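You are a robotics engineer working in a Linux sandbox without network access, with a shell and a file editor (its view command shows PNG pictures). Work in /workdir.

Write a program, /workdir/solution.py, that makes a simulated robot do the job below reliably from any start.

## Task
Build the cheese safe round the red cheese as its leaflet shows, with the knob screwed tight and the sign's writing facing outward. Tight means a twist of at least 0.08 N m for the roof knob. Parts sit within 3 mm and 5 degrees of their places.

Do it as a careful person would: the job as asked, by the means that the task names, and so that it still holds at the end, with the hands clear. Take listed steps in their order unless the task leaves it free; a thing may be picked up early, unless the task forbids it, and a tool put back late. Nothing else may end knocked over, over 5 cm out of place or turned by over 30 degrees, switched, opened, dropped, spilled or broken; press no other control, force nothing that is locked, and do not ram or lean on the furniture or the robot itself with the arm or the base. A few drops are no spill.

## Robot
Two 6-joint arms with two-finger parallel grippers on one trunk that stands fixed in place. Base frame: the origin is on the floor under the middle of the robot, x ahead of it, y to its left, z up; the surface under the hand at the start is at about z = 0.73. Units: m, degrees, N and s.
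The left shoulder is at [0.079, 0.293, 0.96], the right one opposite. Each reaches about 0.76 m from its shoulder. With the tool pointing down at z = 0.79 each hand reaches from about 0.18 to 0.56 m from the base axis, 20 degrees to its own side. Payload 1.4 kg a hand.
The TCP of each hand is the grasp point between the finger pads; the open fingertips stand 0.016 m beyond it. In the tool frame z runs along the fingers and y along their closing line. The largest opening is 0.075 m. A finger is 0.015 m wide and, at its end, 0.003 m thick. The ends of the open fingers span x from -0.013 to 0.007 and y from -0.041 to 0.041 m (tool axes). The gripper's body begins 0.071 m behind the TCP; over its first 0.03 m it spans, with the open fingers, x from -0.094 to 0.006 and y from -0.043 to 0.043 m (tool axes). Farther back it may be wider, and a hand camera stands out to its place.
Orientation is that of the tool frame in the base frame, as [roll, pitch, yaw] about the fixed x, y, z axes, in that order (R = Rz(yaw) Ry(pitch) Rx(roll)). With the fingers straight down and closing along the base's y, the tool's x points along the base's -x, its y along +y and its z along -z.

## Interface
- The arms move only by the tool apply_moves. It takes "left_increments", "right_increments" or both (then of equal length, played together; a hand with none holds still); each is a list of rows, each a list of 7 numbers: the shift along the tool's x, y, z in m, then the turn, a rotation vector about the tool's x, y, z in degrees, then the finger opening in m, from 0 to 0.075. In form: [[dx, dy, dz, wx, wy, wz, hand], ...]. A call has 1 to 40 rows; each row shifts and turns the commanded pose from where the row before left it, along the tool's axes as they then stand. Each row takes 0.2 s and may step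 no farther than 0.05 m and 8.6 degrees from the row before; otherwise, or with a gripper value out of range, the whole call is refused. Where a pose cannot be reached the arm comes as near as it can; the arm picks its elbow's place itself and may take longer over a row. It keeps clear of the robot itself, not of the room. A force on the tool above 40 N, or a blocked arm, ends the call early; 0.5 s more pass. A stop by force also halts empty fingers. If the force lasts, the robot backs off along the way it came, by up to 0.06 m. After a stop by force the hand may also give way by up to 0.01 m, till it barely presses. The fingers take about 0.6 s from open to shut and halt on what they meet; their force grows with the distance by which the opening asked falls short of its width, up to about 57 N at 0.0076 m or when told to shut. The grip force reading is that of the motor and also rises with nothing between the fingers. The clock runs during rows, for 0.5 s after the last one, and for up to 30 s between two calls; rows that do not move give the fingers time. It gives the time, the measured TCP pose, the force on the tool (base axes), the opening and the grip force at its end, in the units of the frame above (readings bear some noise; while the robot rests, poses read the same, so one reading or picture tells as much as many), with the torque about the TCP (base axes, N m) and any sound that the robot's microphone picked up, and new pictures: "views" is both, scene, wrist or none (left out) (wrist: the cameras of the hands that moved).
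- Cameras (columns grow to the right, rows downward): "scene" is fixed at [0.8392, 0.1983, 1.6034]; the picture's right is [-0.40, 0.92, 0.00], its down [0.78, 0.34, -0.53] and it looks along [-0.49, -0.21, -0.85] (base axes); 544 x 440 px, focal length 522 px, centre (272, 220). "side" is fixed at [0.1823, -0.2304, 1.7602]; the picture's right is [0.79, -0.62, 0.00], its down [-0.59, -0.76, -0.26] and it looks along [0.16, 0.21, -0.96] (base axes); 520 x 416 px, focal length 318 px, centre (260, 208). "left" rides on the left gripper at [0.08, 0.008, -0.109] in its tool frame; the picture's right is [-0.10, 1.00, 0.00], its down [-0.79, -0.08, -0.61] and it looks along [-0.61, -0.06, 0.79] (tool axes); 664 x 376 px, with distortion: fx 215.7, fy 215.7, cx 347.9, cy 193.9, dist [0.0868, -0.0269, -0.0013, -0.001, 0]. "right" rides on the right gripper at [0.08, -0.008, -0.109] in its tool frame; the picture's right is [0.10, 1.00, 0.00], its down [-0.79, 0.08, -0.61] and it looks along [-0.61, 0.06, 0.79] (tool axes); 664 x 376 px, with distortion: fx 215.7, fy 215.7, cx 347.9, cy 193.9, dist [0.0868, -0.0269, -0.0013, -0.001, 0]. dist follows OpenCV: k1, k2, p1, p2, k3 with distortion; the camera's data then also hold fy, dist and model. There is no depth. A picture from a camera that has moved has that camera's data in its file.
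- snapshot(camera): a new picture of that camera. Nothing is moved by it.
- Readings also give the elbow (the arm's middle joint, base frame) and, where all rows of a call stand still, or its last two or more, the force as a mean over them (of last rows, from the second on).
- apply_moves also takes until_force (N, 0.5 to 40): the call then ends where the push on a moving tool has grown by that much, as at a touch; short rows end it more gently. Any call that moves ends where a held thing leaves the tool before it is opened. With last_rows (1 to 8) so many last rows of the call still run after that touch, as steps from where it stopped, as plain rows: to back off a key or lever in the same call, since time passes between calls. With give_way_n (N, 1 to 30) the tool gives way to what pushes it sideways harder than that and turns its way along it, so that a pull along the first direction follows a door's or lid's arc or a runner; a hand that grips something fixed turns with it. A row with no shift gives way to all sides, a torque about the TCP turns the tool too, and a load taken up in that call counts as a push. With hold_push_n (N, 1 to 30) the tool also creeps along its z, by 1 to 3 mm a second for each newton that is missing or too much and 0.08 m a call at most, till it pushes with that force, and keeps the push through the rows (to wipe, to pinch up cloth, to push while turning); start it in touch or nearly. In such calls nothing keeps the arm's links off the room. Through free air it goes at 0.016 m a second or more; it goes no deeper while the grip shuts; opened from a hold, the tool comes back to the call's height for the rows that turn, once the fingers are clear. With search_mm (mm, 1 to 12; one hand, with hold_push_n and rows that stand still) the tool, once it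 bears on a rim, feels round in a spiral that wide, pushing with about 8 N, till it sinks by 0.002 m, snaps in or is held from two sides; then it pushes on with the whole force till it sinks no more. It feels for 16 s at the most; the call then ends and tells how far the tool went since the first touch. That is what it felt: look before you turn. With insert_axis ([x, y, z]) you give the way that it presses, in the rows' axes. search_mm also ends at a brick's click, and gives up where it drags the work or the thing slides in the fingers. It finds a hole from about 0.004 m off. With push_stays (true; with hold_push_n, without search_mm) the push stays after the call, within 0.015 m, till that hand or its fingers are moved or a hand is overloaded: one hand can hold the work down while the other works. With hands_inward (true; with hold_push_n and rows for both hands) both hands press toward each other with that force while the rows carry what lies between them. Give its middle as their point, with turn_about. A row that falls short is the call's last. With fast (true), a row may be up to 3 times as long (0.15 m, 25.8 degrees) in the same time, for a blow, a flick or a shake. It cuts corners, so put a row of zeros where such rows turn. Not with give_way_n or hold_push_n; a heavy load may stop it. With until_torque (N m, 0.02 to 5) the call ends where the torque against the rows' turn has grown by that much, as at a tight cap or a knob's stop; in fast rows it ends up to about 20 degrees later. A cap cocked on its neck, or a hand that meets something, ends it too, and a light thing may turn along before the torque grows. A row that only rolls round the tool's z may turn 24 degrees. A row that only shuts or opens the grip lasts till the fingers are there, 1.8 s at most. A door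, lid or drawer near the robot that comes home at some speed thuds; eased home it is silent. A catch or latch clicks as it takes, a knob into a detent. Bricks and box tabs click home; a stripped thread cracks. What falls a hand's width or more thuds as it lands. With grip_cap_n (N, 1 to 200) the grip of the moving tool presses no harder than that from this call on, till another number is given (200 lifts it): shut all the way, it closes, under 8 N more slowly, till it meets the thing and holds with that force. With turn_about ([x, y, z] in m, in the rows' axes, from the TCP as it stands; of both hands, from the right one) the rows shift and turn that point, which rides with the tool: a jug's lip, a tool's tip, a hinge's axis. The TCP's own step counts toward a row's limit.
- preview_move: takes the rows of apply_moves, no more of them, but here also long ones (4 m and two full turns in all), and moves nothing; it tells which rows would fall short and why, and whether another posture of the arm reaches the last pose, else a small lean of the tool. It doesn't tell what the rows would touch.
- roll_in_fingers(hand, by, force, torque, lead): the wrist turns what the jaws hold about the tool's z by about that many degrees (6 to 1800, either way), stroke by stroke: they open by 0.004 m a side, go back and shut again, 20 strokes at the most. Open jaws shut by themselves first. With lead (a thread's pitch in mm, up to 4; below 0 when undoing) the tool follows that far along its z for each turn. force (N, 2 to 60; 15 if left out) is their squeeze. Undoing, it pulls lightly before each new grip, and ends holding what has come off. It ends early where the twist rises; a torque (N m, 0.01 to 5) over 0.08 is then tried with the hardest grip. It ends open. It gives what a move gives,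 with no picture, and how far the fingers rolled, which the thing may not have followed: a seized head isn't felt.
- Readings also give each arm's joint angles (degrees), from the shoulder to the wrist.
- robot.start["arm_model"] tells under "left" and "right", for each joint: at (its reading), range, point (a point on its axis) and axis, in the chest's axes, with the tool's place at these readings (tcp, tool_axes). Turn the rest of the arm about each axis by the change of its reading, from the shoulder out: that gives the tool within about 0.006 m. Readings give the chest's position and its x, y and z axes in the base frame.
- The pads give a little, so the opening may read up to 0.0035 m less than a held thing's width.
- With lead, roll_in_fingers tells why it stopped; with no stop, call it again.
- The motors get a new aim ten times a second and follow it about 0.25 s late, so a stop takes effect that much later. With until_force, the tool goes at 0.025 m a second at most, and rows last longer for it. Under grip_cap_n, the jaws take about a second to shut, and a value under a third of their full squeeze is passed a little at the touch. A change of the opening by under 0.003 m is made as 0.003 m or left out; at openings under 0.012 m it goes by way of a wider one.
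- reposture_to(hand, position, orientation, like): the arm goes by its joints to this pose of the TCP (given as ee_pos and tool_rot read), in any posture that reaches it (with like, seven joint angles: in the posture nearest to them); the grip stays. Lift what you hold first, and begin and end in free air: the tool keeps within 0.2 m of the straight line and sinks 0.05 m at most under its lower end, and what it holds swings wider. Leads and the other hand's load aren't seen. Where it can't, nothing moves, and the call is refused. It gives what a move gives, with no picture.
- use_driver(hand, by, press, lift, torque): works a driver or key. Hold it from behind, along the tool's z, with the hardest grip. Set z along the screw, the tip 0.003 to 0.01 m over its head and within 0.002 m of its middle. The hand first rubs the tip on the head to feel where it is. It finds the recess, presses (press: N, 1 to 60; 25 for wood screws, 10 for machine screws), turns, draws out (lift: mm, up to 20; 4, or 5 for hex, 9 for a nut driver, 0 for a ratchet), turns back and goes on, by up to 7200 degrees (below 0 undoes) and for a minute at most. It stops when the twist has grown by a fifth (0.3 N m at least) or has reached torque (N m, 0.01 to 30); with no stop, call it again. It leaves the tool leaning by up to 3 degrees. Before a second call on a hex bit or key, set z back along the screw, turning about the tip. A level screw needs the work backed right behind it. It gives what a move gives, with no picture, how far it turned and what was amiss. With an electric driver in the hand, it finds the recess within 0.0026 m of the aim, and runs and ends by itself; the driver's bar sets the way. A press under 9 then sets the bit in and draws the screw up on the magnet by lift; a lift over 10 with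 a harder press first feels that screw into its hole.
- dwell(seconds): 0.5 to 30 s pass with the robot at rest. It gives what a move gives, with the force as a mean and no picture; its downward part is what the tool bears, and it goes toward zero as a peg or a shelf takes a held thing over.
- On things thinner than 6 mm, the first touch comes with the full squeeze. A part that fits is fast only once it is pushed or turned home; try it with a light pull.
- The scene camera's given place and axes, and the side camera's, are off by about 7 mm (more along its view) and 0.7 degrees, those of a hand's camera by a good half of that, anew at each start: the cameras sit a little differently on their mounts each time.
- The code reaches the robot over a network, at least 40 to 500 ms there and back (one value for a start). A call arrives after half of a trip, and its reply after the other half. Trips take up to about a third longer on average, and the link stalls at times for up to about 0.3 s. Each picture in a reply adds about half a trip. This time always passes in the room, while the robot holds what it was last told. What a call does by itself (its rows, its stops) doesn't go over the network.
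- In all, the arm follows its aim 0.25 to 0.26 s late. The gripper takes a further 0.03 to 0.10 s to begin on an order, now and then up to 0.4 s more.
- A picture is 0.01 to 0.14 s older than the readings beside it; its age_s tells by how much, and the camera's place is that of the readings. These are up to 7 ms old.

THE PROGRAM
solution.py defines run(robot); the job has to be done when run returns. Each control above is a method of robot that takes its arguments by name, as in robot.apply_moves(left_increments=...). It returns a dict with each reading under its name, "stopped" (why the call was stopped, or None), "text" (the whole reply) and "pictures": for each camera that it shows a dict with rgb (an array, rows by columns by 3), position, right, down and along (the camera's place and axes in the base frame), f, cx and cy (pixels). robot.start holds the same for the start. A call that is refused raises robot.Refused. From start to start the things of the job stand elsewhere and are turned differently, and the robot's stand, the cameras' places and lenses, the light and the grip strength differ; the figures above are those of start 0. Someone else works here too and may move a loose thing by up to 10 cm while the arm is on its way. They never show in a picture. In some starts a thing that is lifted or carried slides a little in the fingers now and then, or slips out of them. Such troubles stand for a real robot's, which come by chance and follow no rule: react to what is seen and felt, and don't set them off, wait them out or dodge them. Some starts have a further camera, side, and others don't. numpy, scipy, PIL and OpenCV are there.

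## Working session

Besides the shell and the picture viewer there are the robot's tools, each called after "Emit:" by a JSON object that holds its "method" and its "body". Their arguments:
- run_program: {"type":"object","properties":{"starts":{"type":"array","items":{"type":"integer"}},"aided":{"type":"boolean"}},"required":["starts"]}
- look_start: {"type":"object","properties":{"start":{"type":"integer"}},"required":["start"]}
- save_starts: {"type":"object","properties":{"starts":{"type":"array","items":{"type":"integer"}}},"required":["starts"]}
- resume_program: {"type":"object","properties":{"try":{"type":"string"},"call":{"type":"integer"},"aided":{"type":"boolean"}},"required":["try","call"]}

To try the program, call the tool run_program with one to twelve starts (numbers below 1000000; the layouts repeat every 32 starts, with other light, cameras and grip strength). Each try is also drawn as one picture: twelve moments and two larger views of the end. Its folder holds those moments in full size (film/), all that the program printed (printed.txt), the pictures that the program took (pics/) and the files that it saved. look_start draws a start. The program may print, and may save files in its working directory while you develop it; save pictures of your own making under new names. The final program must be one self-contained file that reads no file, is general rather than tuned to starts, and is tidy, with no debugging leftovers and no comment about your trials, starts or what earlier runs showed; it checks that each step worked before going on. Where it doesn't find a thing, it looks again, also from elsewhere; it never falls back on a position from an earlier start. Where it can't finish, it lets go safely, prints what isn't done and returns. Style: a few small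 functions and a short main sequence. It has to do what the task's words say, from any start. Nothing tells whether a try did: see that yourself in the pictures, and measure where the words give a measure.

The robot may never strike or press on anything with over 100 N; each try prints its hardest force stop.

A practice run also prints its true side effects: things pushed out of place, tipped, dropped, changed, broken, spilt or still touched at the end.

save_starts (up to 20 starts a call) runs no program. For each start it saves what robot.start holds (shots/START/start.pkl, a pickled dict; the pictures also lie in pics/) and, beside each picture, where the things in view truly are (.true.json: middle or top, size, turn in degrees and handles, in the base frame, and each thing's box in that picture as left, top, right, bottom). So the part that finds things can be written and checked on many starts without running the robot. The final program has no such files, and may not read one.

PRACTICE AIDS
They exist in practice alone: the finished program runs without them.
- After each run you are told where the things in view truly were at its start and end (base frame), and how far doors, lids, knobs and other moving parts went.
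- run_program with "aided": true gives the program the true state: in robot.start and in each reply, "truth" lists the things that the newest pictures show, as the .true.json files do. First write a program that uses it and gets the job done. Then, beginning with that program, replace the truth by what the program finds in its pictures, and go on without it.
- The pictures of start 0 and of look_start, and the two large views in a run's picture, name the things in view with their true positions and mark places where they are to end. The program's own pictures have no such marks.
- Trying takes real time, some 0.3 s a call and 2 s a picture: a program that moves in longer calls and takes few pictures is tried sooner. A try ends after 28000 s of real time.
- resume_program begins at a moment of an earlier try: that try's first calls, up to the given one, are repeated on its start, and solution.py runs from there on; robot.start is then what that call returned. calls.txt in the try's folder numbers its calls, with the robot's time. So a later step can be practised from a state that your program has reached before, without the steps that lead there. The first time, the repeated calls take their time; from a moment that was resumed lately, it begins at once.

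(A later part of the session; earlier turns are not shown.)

View /workdir/v/scenes.png

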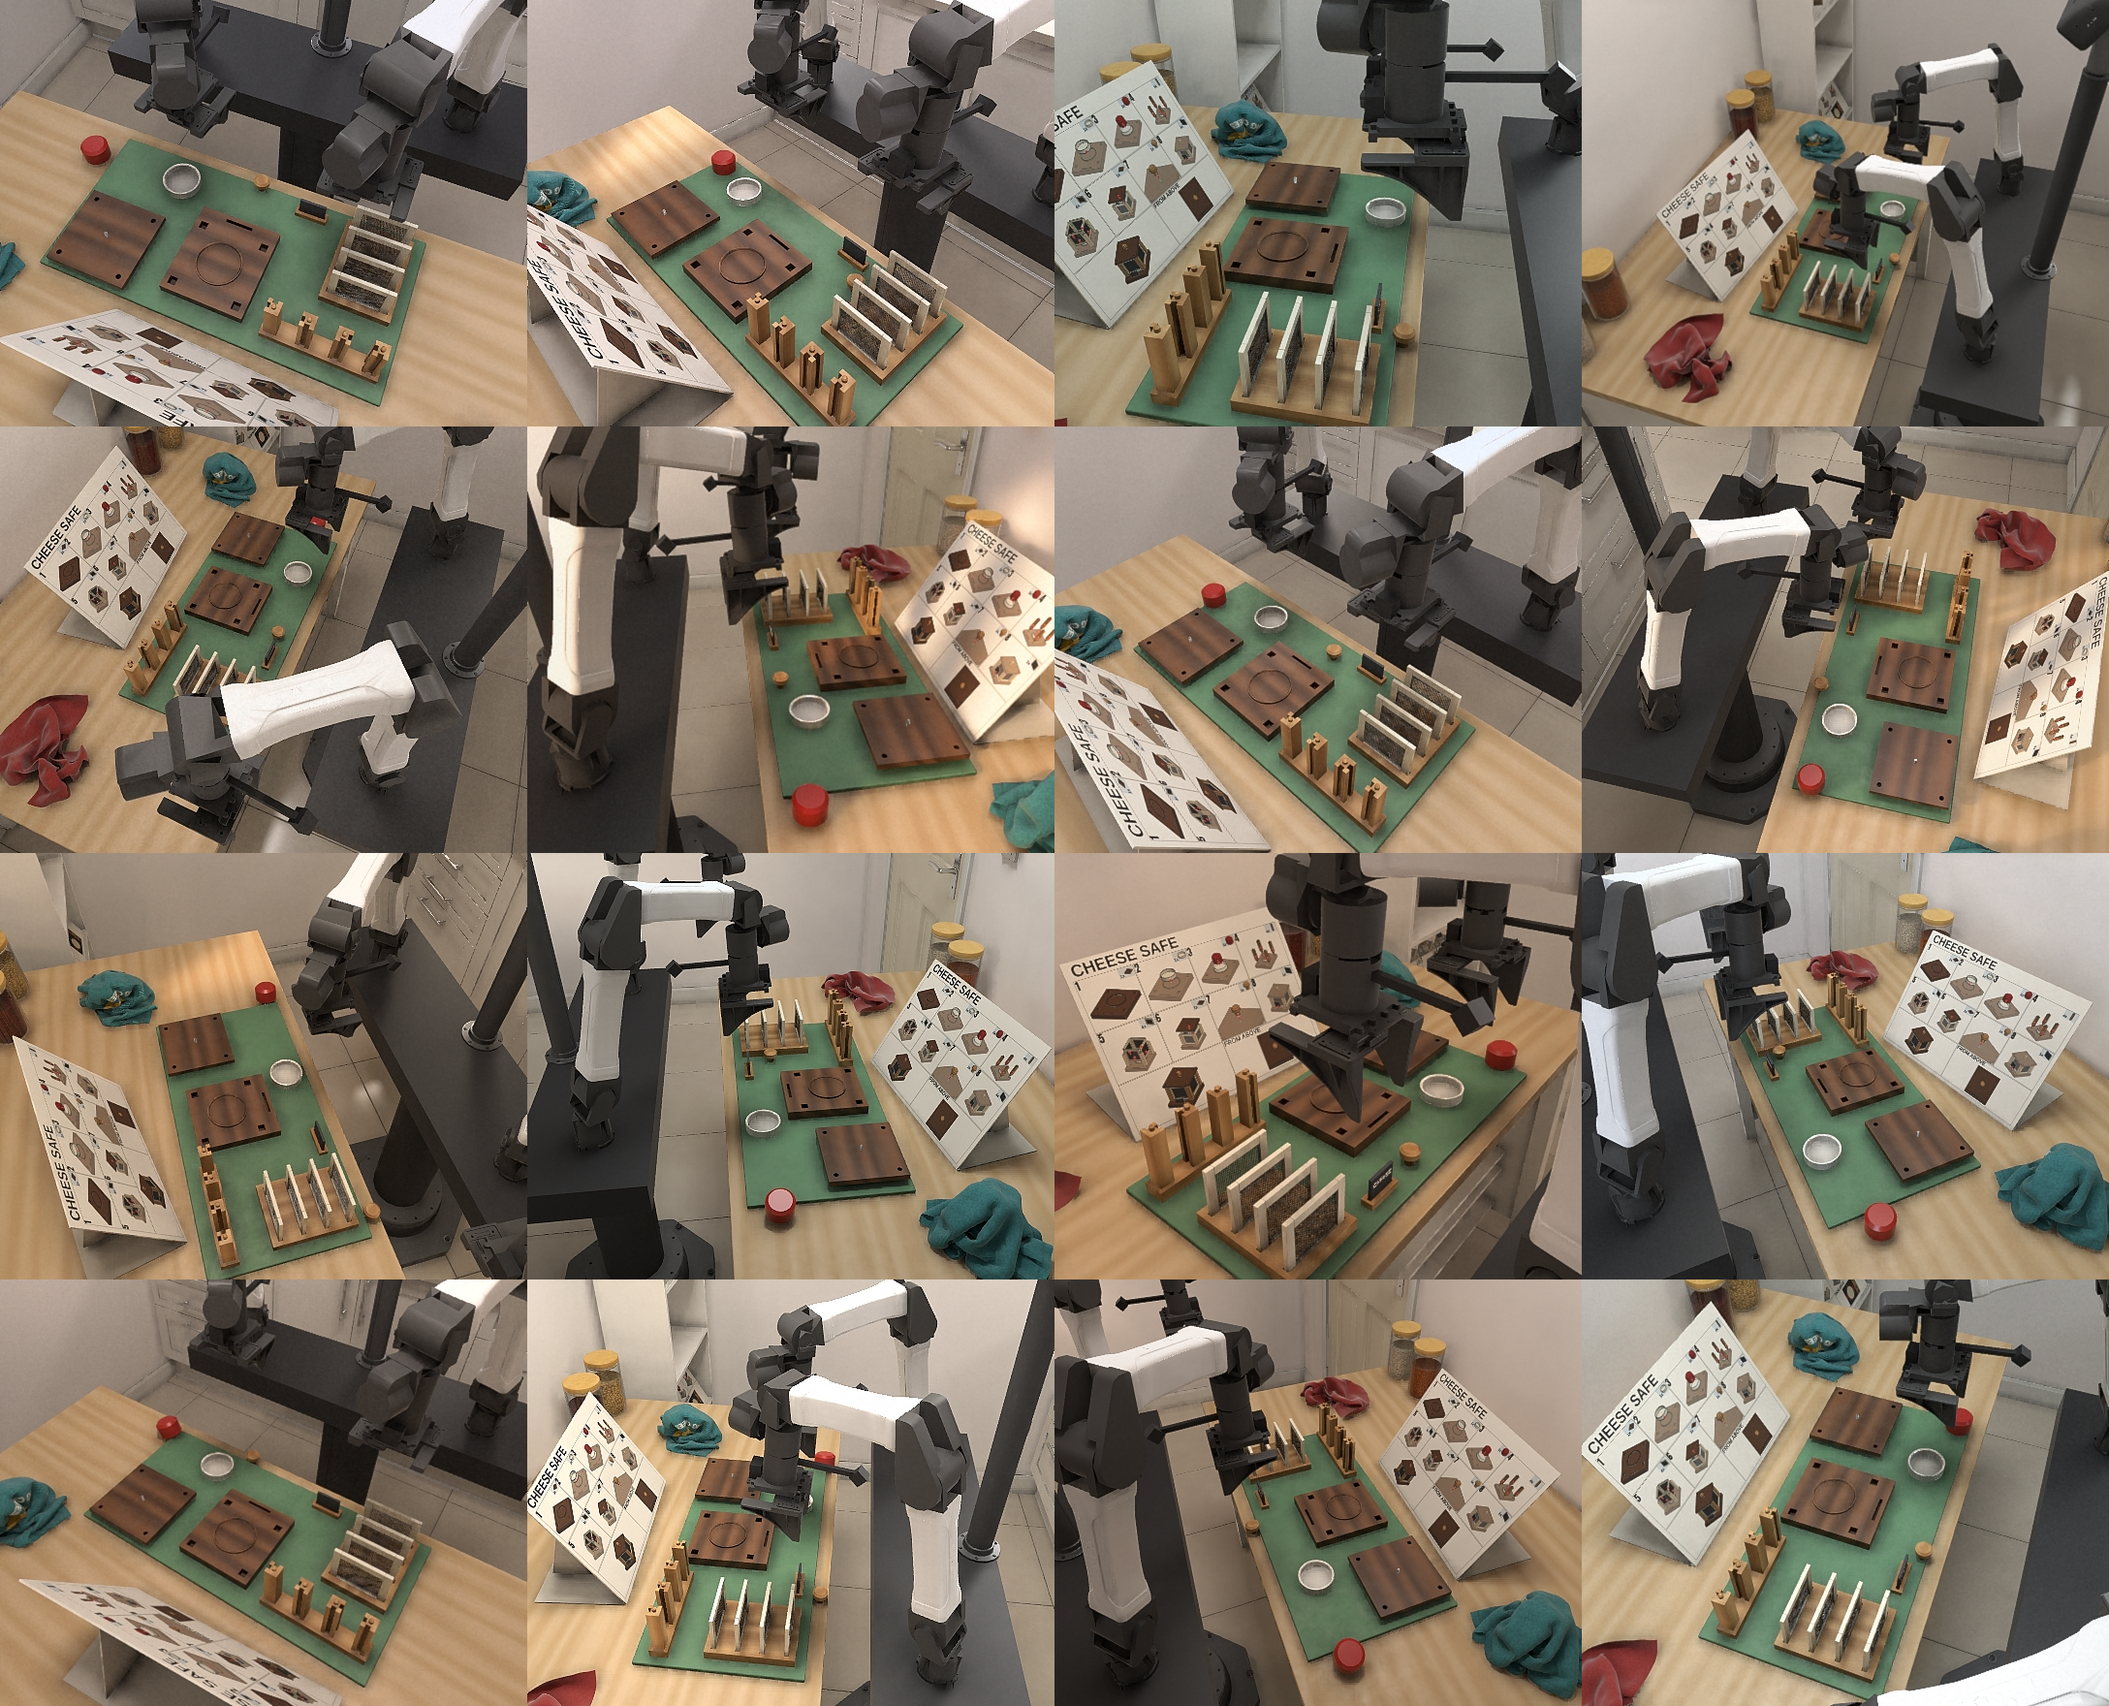

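```bash
cd /workdir; python3 - <<'E'
import json,glob,pickle
import numpy as np
for i in range(32):
    s=pickle.load(open(f'/workdir/shots/{i}/start.pkl','rb'))
    t={}
    for f in glob.glob(f'/workdir/shots/{i}/pics/*.true.json'):
        for x in json.load(open(f))['things']:
            t[(x['name'],tuple(x['centre']))]=x
    g=lambda n:[v for k,v in sorted(t.items()) if n in k[0]]
    b=g('board')[0]; c=np.array(b['centre'])
    rel=lambda n:[(tuple(np.round(np.array(x['centre'])[:2]-c[:2],3).tolist())+(x['centre'][2],),x['yaw'],x['tilt']) for x in g(n)]
    print(i,b['centre'][:2],b['yaw'],'base',rel('base')[0][:2],'roof',rel('safe roof')[0][:2],'dish',rel('dish'),'ch',rel('truckle'),'knob',rel('knob'),'sign',rel('sign'),[x['yaw'] for x in g('post')],[x['yaw'] for x in g('screen')],rel('leaflet'))
E
```

```text
0 [0.44, -0.01] -90.0 base ((0.035, -0.012, 0.754), -90.0) roof ((0.075, -0.23, 0.763), -90.0) dish [((-0.1, -0.165, 0.75), -90.0, 0)] ch [((-0.099, -0.37, 0.751), -114.0, 0)] knob [((-0.155, -0.012, 0.755), 103.0, 0)] sign [((-0.13, 0.105, 0.765), -90.0, 0)] [-180.0, -90.0, 0.0, -90.0] [-90.0, -90.0, -90.0, -90.0] [((0.285, 0.059, 0.863), -91.0, 0)]
1 [0.49, -0.01] -90.0 base ((0.034, -0.012, 0.754), -90.0) roof ((0.075, -0.23, 0.763), -90.0) dish [((-0.098, -0.187, 0.75), 30.0, 0)] ch [((-0.121, -0.291, 0.761), 21.0, 0)] knob [((-0.081, 0.153, 0.755), 79.0, 0)] sign [((-0.13, 0.105, 0.765), -90.0, 0)] [180.0, -90.0, 0.0, -90.0] [-90.0, -90.0, -90.0, -90.0] []
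2 [0.49, -0.01] -90.0 base ((0.035, -0.012, 0.754), -90.0) roof ((0.075, -0.23, 0.763), -90.0) dish [((-0.114, -0.174, 0.75), 175.0, 0)] ch [((-0.134, -0.352, 0.756), 85.0, 15)] knob [((-0.172, 0.139, 0.745), 168.0, 0)] sign [((-0.13, 0.105, 0.765), -90.0, 0)] [-180.0, -90.0, 0.0, -90.0] [-90.0, -90.0, -90.0, -90.0] []
3 [0.49, -0.06] -90.0 base ((0.034, -0.012, 0.754), -90.0) roof ((0.075, -0.23, 0.763), -90.0) dish [((-0.1, -0.165, 0.75), -90.0, 0)] ch [((-0.096, -0.323, 0.761), 86.0, 0)] knob [((-0.16, 0.044, 0.755), 119.0, 0)] sign [((-0.13, 0.105, 0.765), -90.0, 0)] [-180.0, -90.0, 0.0, -90.0] [-90.0, -90.0, -90.0, -90.0] []
4 [0.49, -0.01] -90.0 base ((0.035, -0.012, 0.754), -90.0) roof ((0.075, -0.23, 0.763), -90.0) dish [((-0.1, -0.165, 0.75), -90.0, 0)] ch [((-0.084, -0.356, 0.755), 163.0, 13)] knob [((-0.124, 0.037, 0.755), 142.0, 0)] sign [((-0.13, 0.105, 0.765), -90.0, 0)] [-180.0, -90.0, 0.0, -90.0] [-90.0, -90.0, -90.0, -90.0] []
5 [0.49, 0.04] -90.0 base ((0.034, -0.012, 0.754), -90.0) roof ((0.075, -0.23, 0.763), -90.0) dish [((-0.089, -0.154, 0.75), 77.0, 0)] ch [((-0.125, -0.36, 0.751), -85.0, 0)] knob [((-0.132, -0.058, 0.755), -23.0, 0)] sign [((-0.13, 0.105, 0.765), -90.0, 0)] [180.0, -90.0, 0.0, -90.0] [-90.0, -90.0, -90.0, -90.0] []
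6 [0.44, -0.01] -90.0 base ((0.035, -0.012, 0.754), -90.0) roof ((0.075, -0.23, 0.763), -90.0) dish [((-0.1, -0.165, 0.75), -90.0, 0)] ch [((-0.058, -0.319, 0.761), 148.0, 0)] knob [((-0.115, 0.014, 0.755), 82.0, 0)] sign [((-0.13, 0.105, 0.765), -90.0, 0)] [-180.0, -90.0, 0.0, -90.0] [-90.0, -90.0, -90.0, -90.0] []
7 [0.49, -0.01] -90.0 base ((0.035, -0.012, 0.754), -90.0) roof ((0.075, -0.23, 0.763), -90.0) dish [((-0.1, -0.165, 0.75), -90.0, 0)] ch [((-0.124, -0.312, 0.761), 6.0, 0)] knob [((-0.161, -0.088, 0.755), 20.0, 0)] sign [((-0.13, 0.105, 0.765), -90.0, 0)] [-180.0, -90.0, 0.0, -90.0] [-90.0, -90.0, -90.0, -90.0] []
8 [0.49, -0.01] -90.0 base ((0.035, -0.012, 0.754), -90.0) roof ((0.075, -0.23, 0.763), -90.0) dish [((-0.113, -0.083, 0.75), -178.0, 0)] ch [((-0.139, -0.355, 0.756), 151.0, 14)] knob [((-0.177, 0.285, 0.745), -78.0, 0)] sign [((-0.13, 0.105, 0.765), -90.0, 0)] [-180.0, -90.0, 0.0, -90.0] [-90.0, -90.0, -90.0, -90.0] []
9 [0.49, -0.06] -90.0 base ((0.034, -0.012, 0.754), -90.0) roof ((0.075, -0.23, 0.763), -90.0) dish [((-0.113, -0.108, 0.75), 98.0, 0)] ch [((-0.103, -0.351, 0.756), -25.0, 15)] knob [((-0.071, 0.153, 0.755), -90.0, 0)] sign [((-0.13, 0.105, 0.765), -90.0, 0)] [180.0, -90.0, 0.0, -90.0] [-90.0, -90.0, -90.0, -90.0] []
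10 [0.49, 0.04] -90.0 base ((0.034, -0.012, 0.754), -90.0) roof ((0.075, -0.23, 0.763), -90.0) dish [((-0.073, -0.164, 0.75), -147.0, 0)] ch [((-0.108, -0.323, 0.761), 2.0, 0)] knob [((-0.125, 0.02, 0.755), -74.0, 0)] sign [((-0.13, 0.105, 0.765), -90.0, 0)] [180.0, -90.0, 0.0, -90.0] [-90.0, -90.0, -90.0, -90.0] []
11 [0.49, -0.06] -90.0 base ((0.034, -0.012, 0.754), -90.0) roof ((0.075, -0.23, 0.763), -90.0) dish [((-0.112, -0.178, 0.75), -4.0, 0)] ch [((-0.079, -0.362, 0.751), 4.0, 0)] knob [((-0.093, 0.152, 0.755), -170.0, 0)] sign [((-0.13, 0.105, 0.765), -90.0, 0)] [180.0, -90.0, 0.0, -90.0] [-90.0, -90.0, -90.0, -90.0] []
12 [0.49, -0.01] -90.0 base ((0.035, -0.012, 0.754), -90.0) roof ((0.075, -0.23, 0.763), -90.0) dish [((-0.1, -0.165, 0.75), -90.0, 0)] ch [((-0.138, -0.344, 0.757), -130.0, 20)] knob [((-0.174, -0.115, 0.745), 123.0, 0)] sign [((-0.13, 0.105, 0.765), -90.0, 0)] [-180.0, -90.0, 0.0, -90.0] [-90.0, -90.0, -90.0, -90.0] []
13 [0.44, -0.06] -90.0 base ((0.034, -0.012, 0.754), -90.0) roof ((0.075, -0.23, 0.763), -90.0) dish [((-0.1, -0.165, 0.75), -90.0, 0)] ch [((-0.156, -0.345, 0.757), 2.0, 19)] knob [((-0.177, 0.127, 0.745), -80.0, 0)] sign [((-0.13, 0.105, 0.765), -90.0, 0)] [-180.0, -90.0, 0.0, -90.0] [-90.0, -90.0, -90.0, -90.0] []
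14 [0.49, -0.01] -90.0 base ((0.034, -0.012, 0.754), -90.0) roof ((0.075, -0.23, 0.763), -90.0) dish [((-0.086, -0.169, 0.75), 149.0, 0)] ch [((-0.093, -0.355, 0.756), -150.0, 14)] knob [((-0.176, 0.022, 0.745), -122.0, 0)] sign [((-0.13, 0.105, 0.765), -90.0, 0)] [180.0, -90.0, 0.0, -90.0] [-90.0, -90.0, -90.0, -90.0] []
15 [0.49, -0.06] -90.0 base ((0.034, -0.012, 0.754), -90.0) roof ((0.075, -0.23, 0.763), -90.0) dish [((-0.1, -0.165, 0.75), -90.0, 0)] ch [((-0.136, -0.3, 0.761), -64.0, 0)] knob [((-0.153, 0.044, 0.755), -33.0, 0)] sign [((-0.13, 0.105, 0.765), -90.0, 0)] [-180.0, -90.0, 0.0, -90.0] [-90.0, -90.0, -90.0, -90.0] []
16 [0.49, -0.11] -90.0 base ((0.035, -0.012, 0.754), -90.0) roof ((0.075, -0.23, 0.763), -90.0) dish [((-0.1, -0.165, 0.75), -90.0, 0)] ch [((-0.04, -0.36, 0.751), -62.0, 0)] knob [((-0.176, 0.072, 0.745), -130.0, 0)] sign [((-0.13, 0.105, 0.765), -90.0, 0)] [-180.0, -90.0, 0.0, -90.0] [-90.0, -90.0, -90.0, -90.0] []
17 [0.49, 0.04] -90.0 base ((0.034, -0.012, 0.754), -90.0) roof ((0.075, -0.23, 0.763), -90.0) dish [((-0.079, -0.182, 0.75), 107.0, 0)] ch [((-0.11, -0.363, 0.751), 162.0, 0)] knob [((-0.158, -0.055, 0.755), -122.0, 0)] sign [((-0.13, 0.105, 0.765), -90.0, 0)] [180.0, -90.0, 0.0, -90.0] [-90.0, -90.0, -90.0, -90.0] []
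18 [0.44, -0.01] -90.0 base ((0.034, -0.012, 0.754), -90.0) roof ((0.075, -0.23, 0.763), -90.0) dish [((-0.1, -0.165, 0.75), -90.0, 0)] ch [((-0.056, -0.261, 0.761), 9.0, 0)] knob [((-0.124, -0.078, 0.755), 119.0, 0)] sign [((-0.13, 0.105, 0.765), -90.0, 0)] [-180.0, -90.0, 0.0, -90.0] [-90.0, -90.0, -90.0, -90.0] []
19 [0.49, -0.06] -90.0 base ((0.035, -0.012, 0.754), -90.0) roof ((0.075, -0.23, 0.763), -90.0) dish [((-0.071, -0.174, 0.75), 116.0, 0)] ch [((-0.081, -0.295, 0.761), 77.0, 0)] knob [((-0.174, 0.19, 0.745), 90.0, 0)] sign [((-0.13, 0.105, 0.765), -90.0, 0)] [-180.0, -90.0, 0.0, -90.0] [-90.0, -90.0, -90.0, -90.0] []
20 [0.49, -0.06] -90.0 base ((0.035, -0.012, 0.754), -90.0) roof ((0.075, -0.23, 0.763), -90.0) dish [((-0.1, -0.165, 0.75), -90.0, 0)] ch [((-0.134, -0.291, 0.761), -47.0, 0)] knob [((-0.134, -0.053, 0.755), 29.0, 0)] sign [((-0.13, 0.105, 0.765), -90.0, 0)] [-180.0, -90.0, 0.0, -90.0] [-90.0, -90.0, -90.0, -90.0] []
21 [0.44, 0.04] -90.0 base ((0.035, -0.012, 0.754), -90.0) roof ((0.075, -0.23, 0.763), -90.0) dish [((-0.1, -0.165, 0.75), -90.0, 0)] ch [((-0.089, -0.371, 0.751), -100.0, 0)] knob [((-0.122, -0.064, 0.755), -90.0, 0)] sign [((-0.13, 0.105, 0.765), -90.0, 0)] [-180.0, -90.0, 0.0, -90.0] [-90.0, -90.0, -90.0, -90.0] []
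22 [0.44, -0.06] -90.0 base ((0.035, -0.012, 0.754), -90.0) roof ((0.075, -0.23, 0.763), -90.0) dish [((-0.114, -0.185, 0.75), 87.0, 0)] ch [((-0.058, -0.362, 0.751), -32.0, 0)] knob [((-0.161, 0.041, 0.755), 20.0, 0)] sign [((-0.13, 0.105, 0.765), -90.0, 0)] [-180.0, -90.0, 0.0, -90.0] [-90.0, -90.0, -90.0, -90.0] []
23 [0.44, -0.06] -90.0 base ((0.034, -0.012, 0.754), -90.0) roof ((0.075, -0.23, 0.763), -90.0) dish [((-0.114, -0.11, 0.75), -173.0, 0)] ch [((-0.163, -0.342, 0.758), 16.0, 24)] knob [((-0.13, 0.008, 0.755), 101.0, 0)] sign [((-0.13, 0.105, 0.765), -90.0, 0)] [180.0, -90.0, 0.0, -90.0] [-90.0, -90.0, -90.0, -90.0] [((0.284, 0.058, 0.863), -91.0, 0)]
24 [0.39, -0.11] -90.0 base ((0.035, -0.012, 0.754), -90.0) roof ((0.075, -0.23, 0.763), -90.0) dish [((-0.1, -0.165, 0.75), -90.0, 0)] ch [((-0.073, -0.37, 0.751), -168.0, 0)] knob [((-0.162, -0.007, 0.755), 102.0, 0)] sign [((-0.13, 0.105, 0.765), -90.0, 0)] [-180.0, -90.0, 0.0, -90.0] [-90.0, -90.0, -90.0, -90.0] []
25 [0.49, -0.01] -90.0 base ((0.034, -0.012, 0.754), -90.0) roof ((0.075, -0.23, 0.763), -90.0) dish [((-0.1, -0.165, 0.75), -90.0, 0)] ch [((-0.082, -0.254, 0.761), -115.0, 0)] knob [((-0.147, -0.053, 0.755), -68.0, 0)] sign [((-0.13, 0.105, 0.765), -90.0, 0)] [-180.0, -90.0, 0.0, -90.0] [-90.0, -90.0, -90.0, -90.0] []
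26 [0.49, -0.01] -90.0 base ((0.035, -0.012, 0.754), -90.0) roof ((0.075, -0.23, 0.763), -90.0) dish [((-0.087, -0.181, 0.75), 155.0, 0)] ch [((-0.067, -0.307, 0.761), 89.0, 0)] knob [((0.052, 0.153, 0.755), -63.0, 0)] sign [((-0.13, 0.105, 0.765), -90.0, 0)] [-180.0, -90.0, 0.0, -90.0] [-90.0, -90.0, -90.0, -90.0] []
27 [0.49, -0.06] -90.0 base ((0.034, -0.012, 0.754), -90.0) roof ((0.075, -0.23, 0.763), -90.0) dish [((-0.1, -0.165, 0.75), -90.0, 0)] ch [((-0.13, -0.34, 0.758), 117.0, 25)] knob [((-0.117, -0.064, 0.755), 11.0, 0)] sign [((-0.13, 0.105, 0.765), -90.0, 0)] [-180.0, -90.0, 0.0, -90.0] [-90.0, -90.0, -90.0, -90.0] []
28 [0.39, -0.11] -90.0 base ((0.035, -0.012, 0.754), -90.0) roof ((0.075, -0.23, 0.763), -90.0) dish [((-0.1, -0.165, 0.75), -90.0, 0)] ch [((-0.084, -0.359, 0.751), -1.0, 0)] knob [((-0.144, -0.082, 0.755), 78.0, 0)] sign [((-0.13, 0.105, 0.765), -90.0, 0)] [-180.0, -90.0, 0.0, -90.0] [-90.0, -90.0, -90.0, -90.0] [((0.317, -0.051, 0.863), -99.0, 0)]
29 [0.49, -0.06] -90.0 base ((0.035, -0.012, 0.754), -90.0) roof ((0.075, -0.23, 0.763), -90.0) dish [((-0.1, -0.165, 0.75), -90.0, 0)] ch [((-0.071, -0.349, 0.756), -139.0, 16)] knob [((-0.136, 0.037, 0.755), -60.0, 0)] sign [((-0.13, 0.105, 0.765), -90.0, 0)] [-180.0, -90.0, 0.0, -90.0] [-90.0, -90.0, -90.0, -90.0] []
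30 [0.49, -0.01] -90.0 base ((0.035, -0.012, 0.754), -90.0) roof ((0.075, -0.23, 0.763), -90.0) dish [((-0.1, -0.165, 0.75), -90.0, 0)] ch [((-0.129, -0.363, 0.751), 127.0, 0)] knob [((-0.13, 0.038, 0.755), -111.0, 0)] sign [((-0.13, 0.105, 0.765), -90.0, 0)] [-180.0, -90.0, 0.0, -90.0] [-90.0, -90.0, -90.0, -90.0] []
31 [0.49, -0.06] -90.0 base ((0.035, -0.012, 0.754), -90.0) roof ((0.075, -0.23, 0.763), -90.0) dish [((-0.098, -0.175, 0.75), -102.0, 0)] ch [((-0.129, -0.286, 0.761), 154.0, 0)] knob [((-0.178, -0.071, 0.744), -75.0, 69)] sign [((-0.13, 0.105, 0.765), -90.0, 0)] [-180.0, -90.0, 0.0, -90.0] [-90.0, -90.0, -90.0, -90.0] []
```

Emit:
{"method": "look_start", "body": {"start": 10}}

```text
time_s: 0.0
left_ee_pos: [0.3022, 0.2524, 1.0088]
left_tool_rot: [-179.7, -0.1, 180.0]
left_contact_force: [0.6, -0.2, -0.8]
left_moment: [0.0, 0.04, -0.04]
left_grip_width: 0.0751
left_grip_force: 0.0
left_joint angles: [9.3, 4.3, 0.0, 93.7, 82.1, 89.7, 9.3]
left_elbow: [0.0991, 0.2939, 1.223]
right_ee_pos: [0.322, -0.0861, 0.9635]
right_tool_rot: [179.6, 0.0, -179.8]
right_contact_force: [-0.1, -0.2, 0.1]
right_moment: [-0.03, 0.01, -0.03]
right_grip_width: 0.0751
right_grip_force: 0.0
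right_joint angles: [34.8, 22.3, 0.0, 81.5, 76.0, 89.7, 34.7]
right_elbow: [0.1591, -0.231, 1.2041]
chest position: [0.0, 0.0001, 0.96]
chest axes: [[1.0, 0.0, 0.0], [0.0, 1.0, 0.0], [0.0, 0.0, 1.0]]
pictures: runs/003_start10/pics/000_scene.png, runs/003_start10/pics/000_right.png, runs/003_start10/pics/000_left.png, runs/003_start10/pics/000_side.png
```

View /workdir/runs/003_start10/pics/000_scene.png

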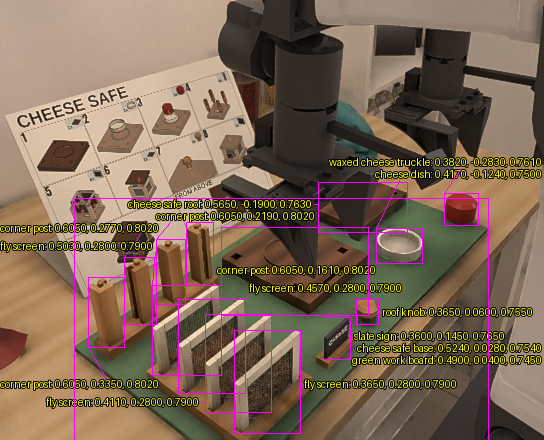

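```bash
cd /workdir; python3 -c "
from PIL import Image
W=Image.new('RGB',(544*4,440*4))
for i in range(16):
    W.paste(Image.open(f'shots/{i+16}/pics/000_scene.png').resize((544,440)),((i%4)*544,(i//4)*440))
W.resize((1632,1320),Image.LANCZOS).save('v/scenes.png')
im=Image.open('shots/10/pics/000_scene.png').crop((0,50,330,380)); im.resize((1320,1320),Image.BICUBIC).save('v/a.png')
"; ls runs
```

```text
003_start10
```

View /workdir/v/a.png

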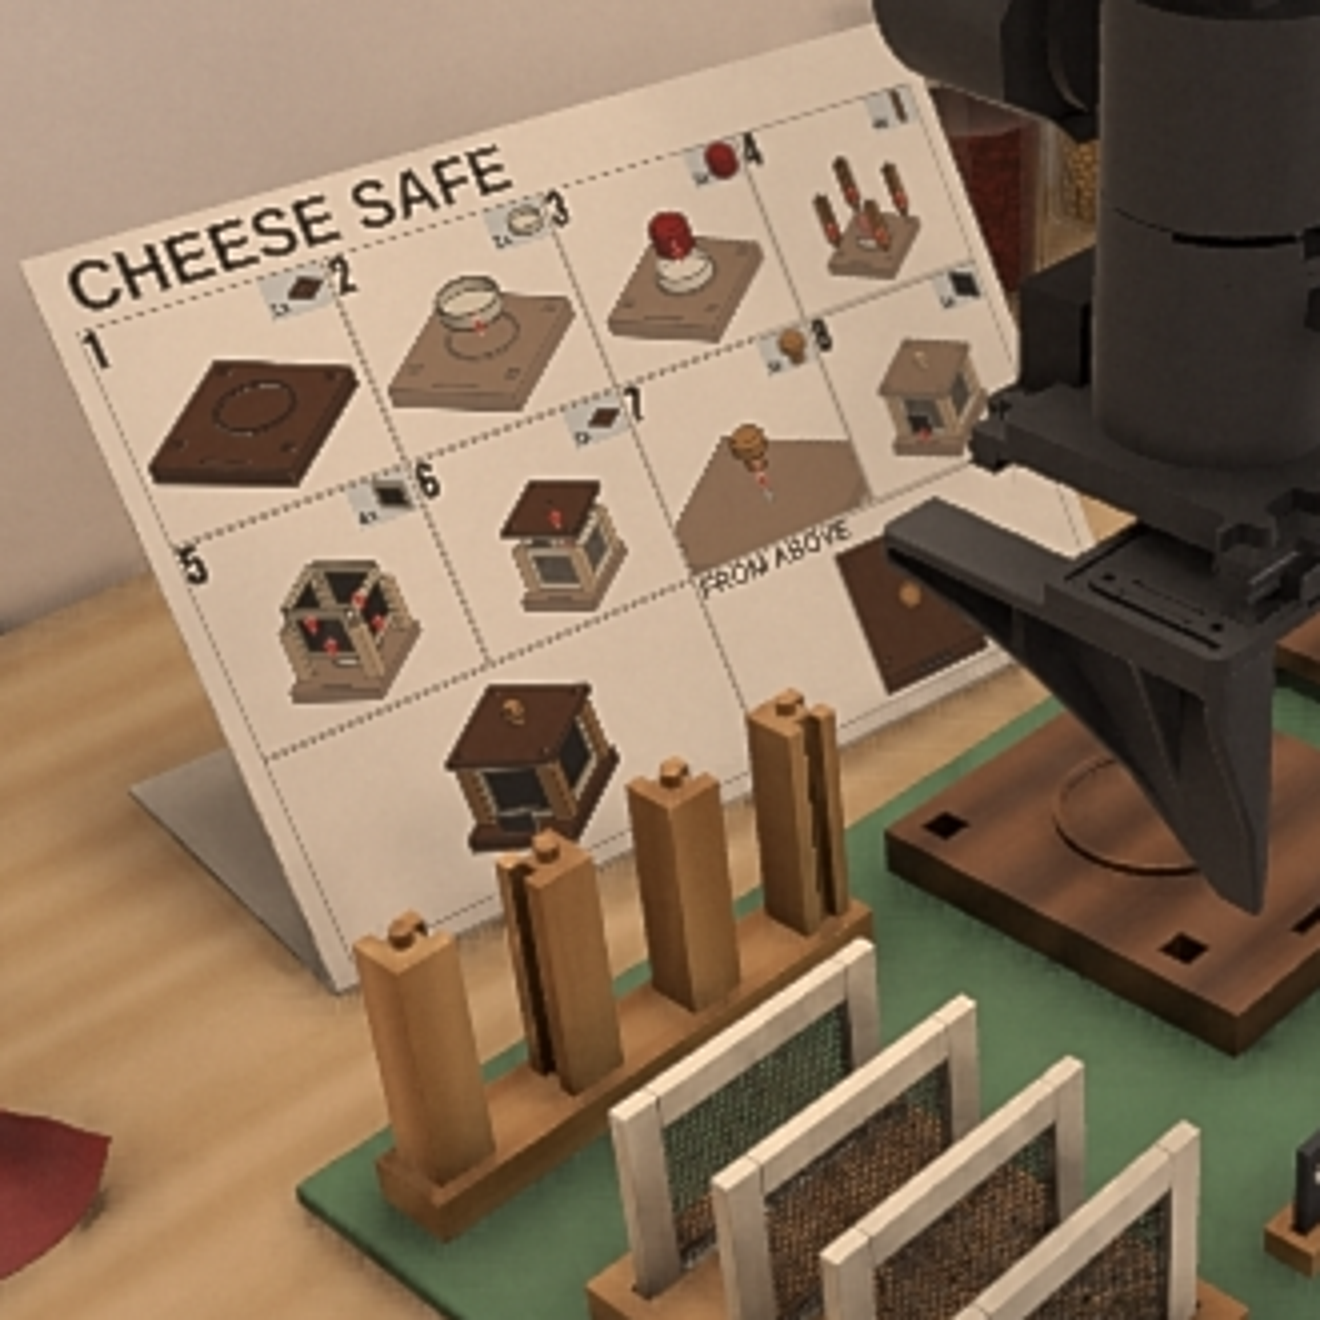

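View /workdir/v/0_right.png

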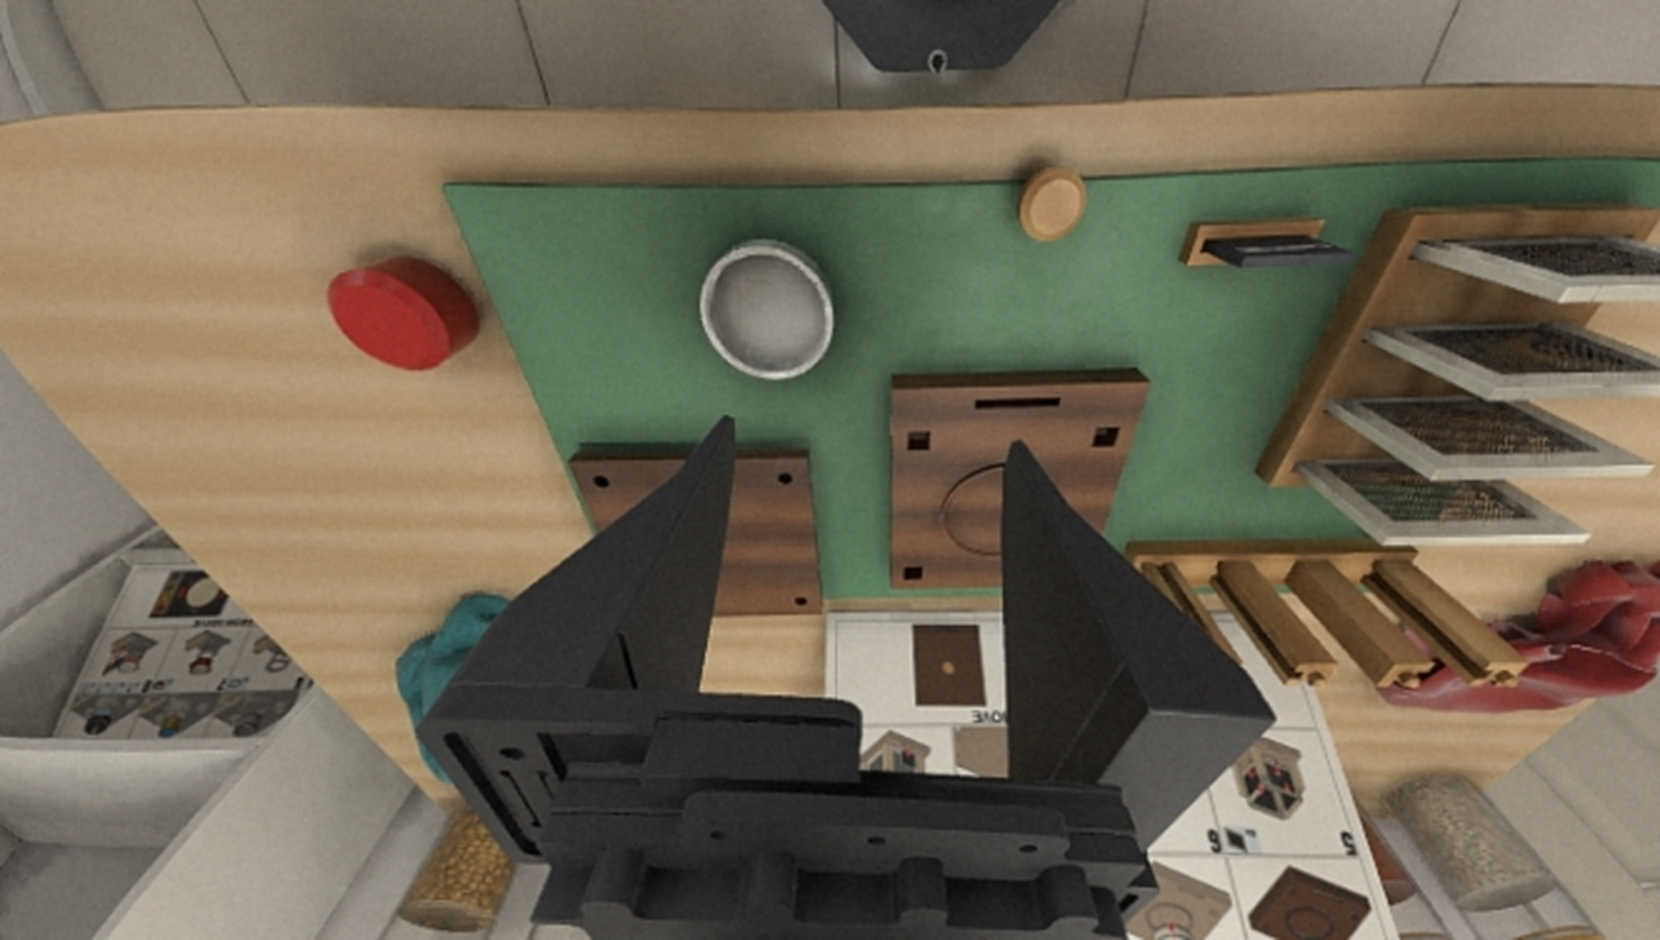

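```bash
cd /workdir; cat > solution.py <<'E'
import numpy as np, pickle
from scipy.spatial.transform import Rotation as Rot
def pose(r,h):
    T=np.eye(4); T[:3,:3]=Rot.from_euler('xyz',r[h+'_tool_rot'],degrees=True).as_matrix(); T[:3,3]=r[h+'_ee_pos']; return T
def down(yaw=0,lean=0):
    return Rot.from_euler('z',yaw,degrees=True).as_matrix()@Rot.from_euler('y',-lean,degrees=True).as_matrix()@np.diag([-1.,1,-1])
def rows(A,B,g,step=.03,turn=7):
    w=Rot.from_matrix(A[:3,:3].T@B[:3,:3]).as_rotvec()
    d=B[:3,3]-A[:3,3]
    n=max(1,int(np.ceil(max(np.linalg.norm(d)/step,np.degrees(np.linalg.norm(w))/turn))))
    R=A[:3,:3]; out=[]
    for i in range(n):
        out.append([*(R.T@d/n),*np.degrees(w/n),g]); R=R@Rot.from_rotvec(w/n).as_matrix()
    return out
LOG=[]
def run(robot):
    s=robot.start
    cmd={h:pose(s,h) for h in('left','right')}
    def go(h,p,R,g=.075,views='wrist'):
        B=np.eye(4);B[:3,:3]=R;B[:3,3]=p
        r=robot.apply_moves(**{h+'_increments':rows(cmd[h],B,g)},views=views)
        cmd[h]=B
        T=pose(r,h)
        print(h,np.round(p,3),'err',np.round((T[:3,3]-B[:3,3])*1000,1),np.round(Rot.from_matrix(T[:3,:3]@R.T).as_rotvec(degrees=True),1),r[h+'_contact_force'],r[h+'_joint angles'],r['stopped'],r['time_s'])
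        LOG.append((h,B,r))
        return r
    go('right',[.30,-.35,.98],down())
    r=go('left',[.45,.05,.98],down()); print(r['text'])
    go('left',[.475,-.02,.90],down())
    go('left',[.475,-.02,.82],down())
    go('left',[.40,-.02,.80],down())
    go('left',[.40,-.02,.80],down(),g=0)
    go('left',[.40,-.02,.80],down(),g=.024)
    go('left',[.45,.0,.92],down())
    go('left',[.54,.14,.90],down())
    go('left',[.54,.255,.90],down())
    go('left',[.50,.20,.92],down(0,30))
    go('left',[.40,.23,.90],down())
    go('left',[.40,.23,.90],down(45))
    go('left',[.40,.23,.90],down(90))
    go('left',[.40,.23,.90],down(-45))
    go('left',[.40,.23,.90],down(-90))
    go('left',[.31,.095,.90],down(0))
    go('left',[.30,.095,.83],down(0,20))
    go('left',[.30,.095,.95],down(0))
    go('left',[.30,.4,.98],down(0))
    go('right',[.48,-.24,.90],down())
    go('right',[.50,-.24,.81],down())
    go('right',[.40,-.26,.83],down(0,40))
    go('right',[.34,-.175,.80],down())
    go('right',[.285,-.022,.81],down())
    go('right',[.40,-.022,.95],down())
    go('right',[.50,0.03,.95],down(0,50))
    pickle.dump(LOG,open('log.pkl','wb'))
E
```

```text
(no output)
```

Emit:
{"method": "run_program", "body": {"starts": [0], "aided": true}}

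```text
start 0: the program ran to its end; ended at 51 s after 27 calls; force stops 0; side effects: none; picture: runs/004_start0/film.png
truly, at the start (base frame, m): corner post middle [0.555, 0.285, 0.802], turned -90.0 degrees; corner post middle [0.555, 0.227, 0.802], turned 0.0 degrees; corner post middle [0.555, 0.169, 0.802], turned -90.0 degrees; corner post middle [0.555, 0.111, 0.802], turned -180.0 degrees; fly screen middle [0.315, 0.23, 0.79], turned -90.0 degrees; fly screen middle [0.361, 0.23, 0.79], turned -90.0 degrees; fly screen middle [0.407, 0.23, 0.79], turned -90.0 degrees; fly screen middle [0.453, 0.23, 0.79], turned -90.0 degrees; cheese dish middle [0.34, -0.175, 0.75], turned -90.0 degrees; waxed cheese truckle middle [0.341, -0.38, 0.751], turned -114.0 degrees; cheese safe roof middle [0.515, -0.24, 0.763], turned -90.0 degrees; slate sign middle [0.31, 0.095, 0.765], turned -90.0 degrees; roof knob middle [0.285, -0.022, 0.755], turned 103.0 degrees; cheese safe base middle [0.475, -0.022, 0.754], turned -90.0 degrees; green work board middle [0.44, -0.01, 0.745], turned -90.0 degrees; cheese safe leaflet middle [0.725, 0.049, 0.863], turned -91.0 degrees
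truly, at the end (base frame, m): corner post middle [0.555, 0.285, 0.802], turned -90.0 degrees; corner post middle [0.555, 0.227, 0.802], turned 0.0 degrees; corner post middle [0.555, 0.169, 0.802], turned -90.0 degrees; corner post middle [0.555, 0.111, 0.802], turned -180.0 degrees; fly screen middle [0.315, 0.23, 0.79], turned -90.0 degrees; fly screen middle [0.361, 0.23, 0.79], turned -90.0 degrees; fly screen middle [0.407, 0.23, 0.79], turned -90.0 degrees; fly screen middle [0.453, 0.23, 0.79], turned -90.0 degrees; cheese dish middle [0.34, -0.175, 0.75], turned -90.0 degrees; waxed cheese truckle middle [0.341, -0.38, 0.751], turned -114.0 degrees; cheese safe roof middle [0.515, -0.24, 0.763], turned -90.0 degrees; slate sign middle [0.31, 0.095, 0.765], turned -90.0 degrees; roof knob middle [0.285, -0.022, 0.755], turned 103.0 degrees; cheese safe base middle [0.475, -0.022, 0.754], turned -90.0 degrees; green work board middle [0.44, -0.01, 0.745], turned -90.0 degrees; cheese safe leaflet middle [0.725, 0.049, 0.863], turned -91.0 degrees
-7.8] [ 0.  -0.6  0.2] [-11.1, 2.5, -1.7] [12.5, 57.5, 0.0, 39.2, 82.7, 90.1, 12.7] None 13.2
left [0.54  0.255 0.9  ] err [-39.6  51.2 -10.9] [0.1 0.3 0.1] [-3.0, 0.1, -1.6] [-0.7, 54.0, 0.0, 46.6, 79.7, 90.1, -0.6] None 14.6
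left [0.5  0.2  0.92] err [-40.2  53.1  -9.4] [-0.3 -0.1 -0.2] [3.2, 0.9, 1.2] [7.4, 13.1, 0.0, 108.3, 28.7, 93.4, 6.4] None 16.2
left [0.4  0.23 0.9 ] err [-41.1  50.8  -8.5] [-0.2 -0.6  0.1] [-7.2, -1.0, 0.2] [3.1, 17.9, 0.0, 104.1, 57.4, 89.8, 3.2] None 18.0
left [0.4  0.23 0.9 ] err [-39.1  50.4 -11.8] [-0.3 -0.1 -0.3] [-3.1, 0.3, -0.9] [-2.1, 16.4, 0.0, 107.0, 56.5, 89.7, 42.6] None 20.0
left [0.4  0.23 0.9 ] err [-40.3  50.6  -9.1] [-0.2 -0.2 -0.4] [3.7, -0.6, -0.2] [-4.9, 9.7, 0.0, 114.8, 55.3, 89.7, 84.7] None 22.0
left [0.4  0.23 0.9 ] err [-39.8  52.5 -10.6] [-0.2 -0.1  0.7] [-1.1, 0.5, 0.3] [8.1, 16.9, 0.0, 106.0, 57.0, 89.8, -36.2] None 26.6
left [0.4  0.23 0.9 ] err [-38.8  51.3 -10.4] [-0.2 -0.2  0.6] [2.1, 0.3, 0.9] [11.6, 11.1, 0.0, 113.3, 55.4, 89.8, -77.8] None 28.7
left [0.31  0.095 0.9  ] err [-40.4  53.2 -10.7] [-0.2 -0.1 -0. ] [4.8, -0.1, 1.0] [30.9, 8.6, 0.0, 116.4, 54.8, 89.9, 30.9] None 31.9
left [0.3   0.095 0.83 ] err [-40.5  50.8  -9.7] [-0.3  0.  -0.2] [3.7, -0.9, -1.9] [39.8, 1.2, 0.0, 142.3, 20.7, 102.4, 38.0] None 33.1
left [0.3   0.095 0.95 ] err [-41.8  53.8 -13. ] [-0.2 -0.7 -0.1] [-3.5, 1.1, -2.2] [32.2, 3.2, 0.0, 111.0, 65.0, 90.2, 32.0] None 34.5
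left [0.3  0.4  0.98] err [-42.1  52.6 -11.6] [ 0.1 -0.1 -0.1] [-3.0, -3.6, -3.7] [-32.3, 3.0, 0.0, 104.1, 72.8, 90.0, -32.3] None 37.3
right [ 0.48 -0.24  0.9 ] err [ 3.3 -1.8  1.3] [ 0.1 -0.3  0.1] [-8.7, -1.1, -2.7] [7.1, 48.3, 0.0, 54.0, 77.3, 90.0, 7.0] None 39.8
right [ 0.5  -0.24  0.81] err [ 1.2 -0.5  2.5] [0.  0.  0.1] [0.3, 1.0, -0.1] [7.0, 57.1, 0.0, 58.3, 64.6, 90.0, 6.9] None 41.2
right [ 0.4  -0.26  0.83] err [ 0.3 -0.1 -2.2] [ 0.1  0.8 -0.1] [3.6, 0.9, -0.7] [8.4, 6.4, 0.0, 143.0, -8.2, 95.3, 6.7] None 43.0
right [ 0.34  -0.175  0.8  ] err [-0.3 -1.1  0.6] [-0.1 -0.3  0.1] [-4.9, -4.0, 0.9] [21.0, 28.1, 0.0, 112.7, 39.0, 90.2, 20.9] None 44.9
right [ 0.285 -0.022  0.81 ] err [-1.9 -0.3  2.2] [0.2 0.  0.2] [-2.1, -2.7, -1.1] [46.1, 33.8, 0.0, 100.1, 45.9, 89.8, 45.9] None 46.8
right [ 0.4   -0.022  0.95 ] err [-7.6  0.9 -5.4] [ 0.4 -0.4  0.2] [-5.9, -3.3, -2.4] [36.5, 49.1, 0.0, 42.7, 87.7, 89.9, 36.3] None 48.8
right [0.5  0.03 0.95] err [-7.4  0.9 -7. ] [ 0.4 -0.1 -0.2] [6.3, 6.6, 0.9] [44.7, 35.1, 0.0, 77.0, 27.6, 122.6, 32.9] None 51.0
```

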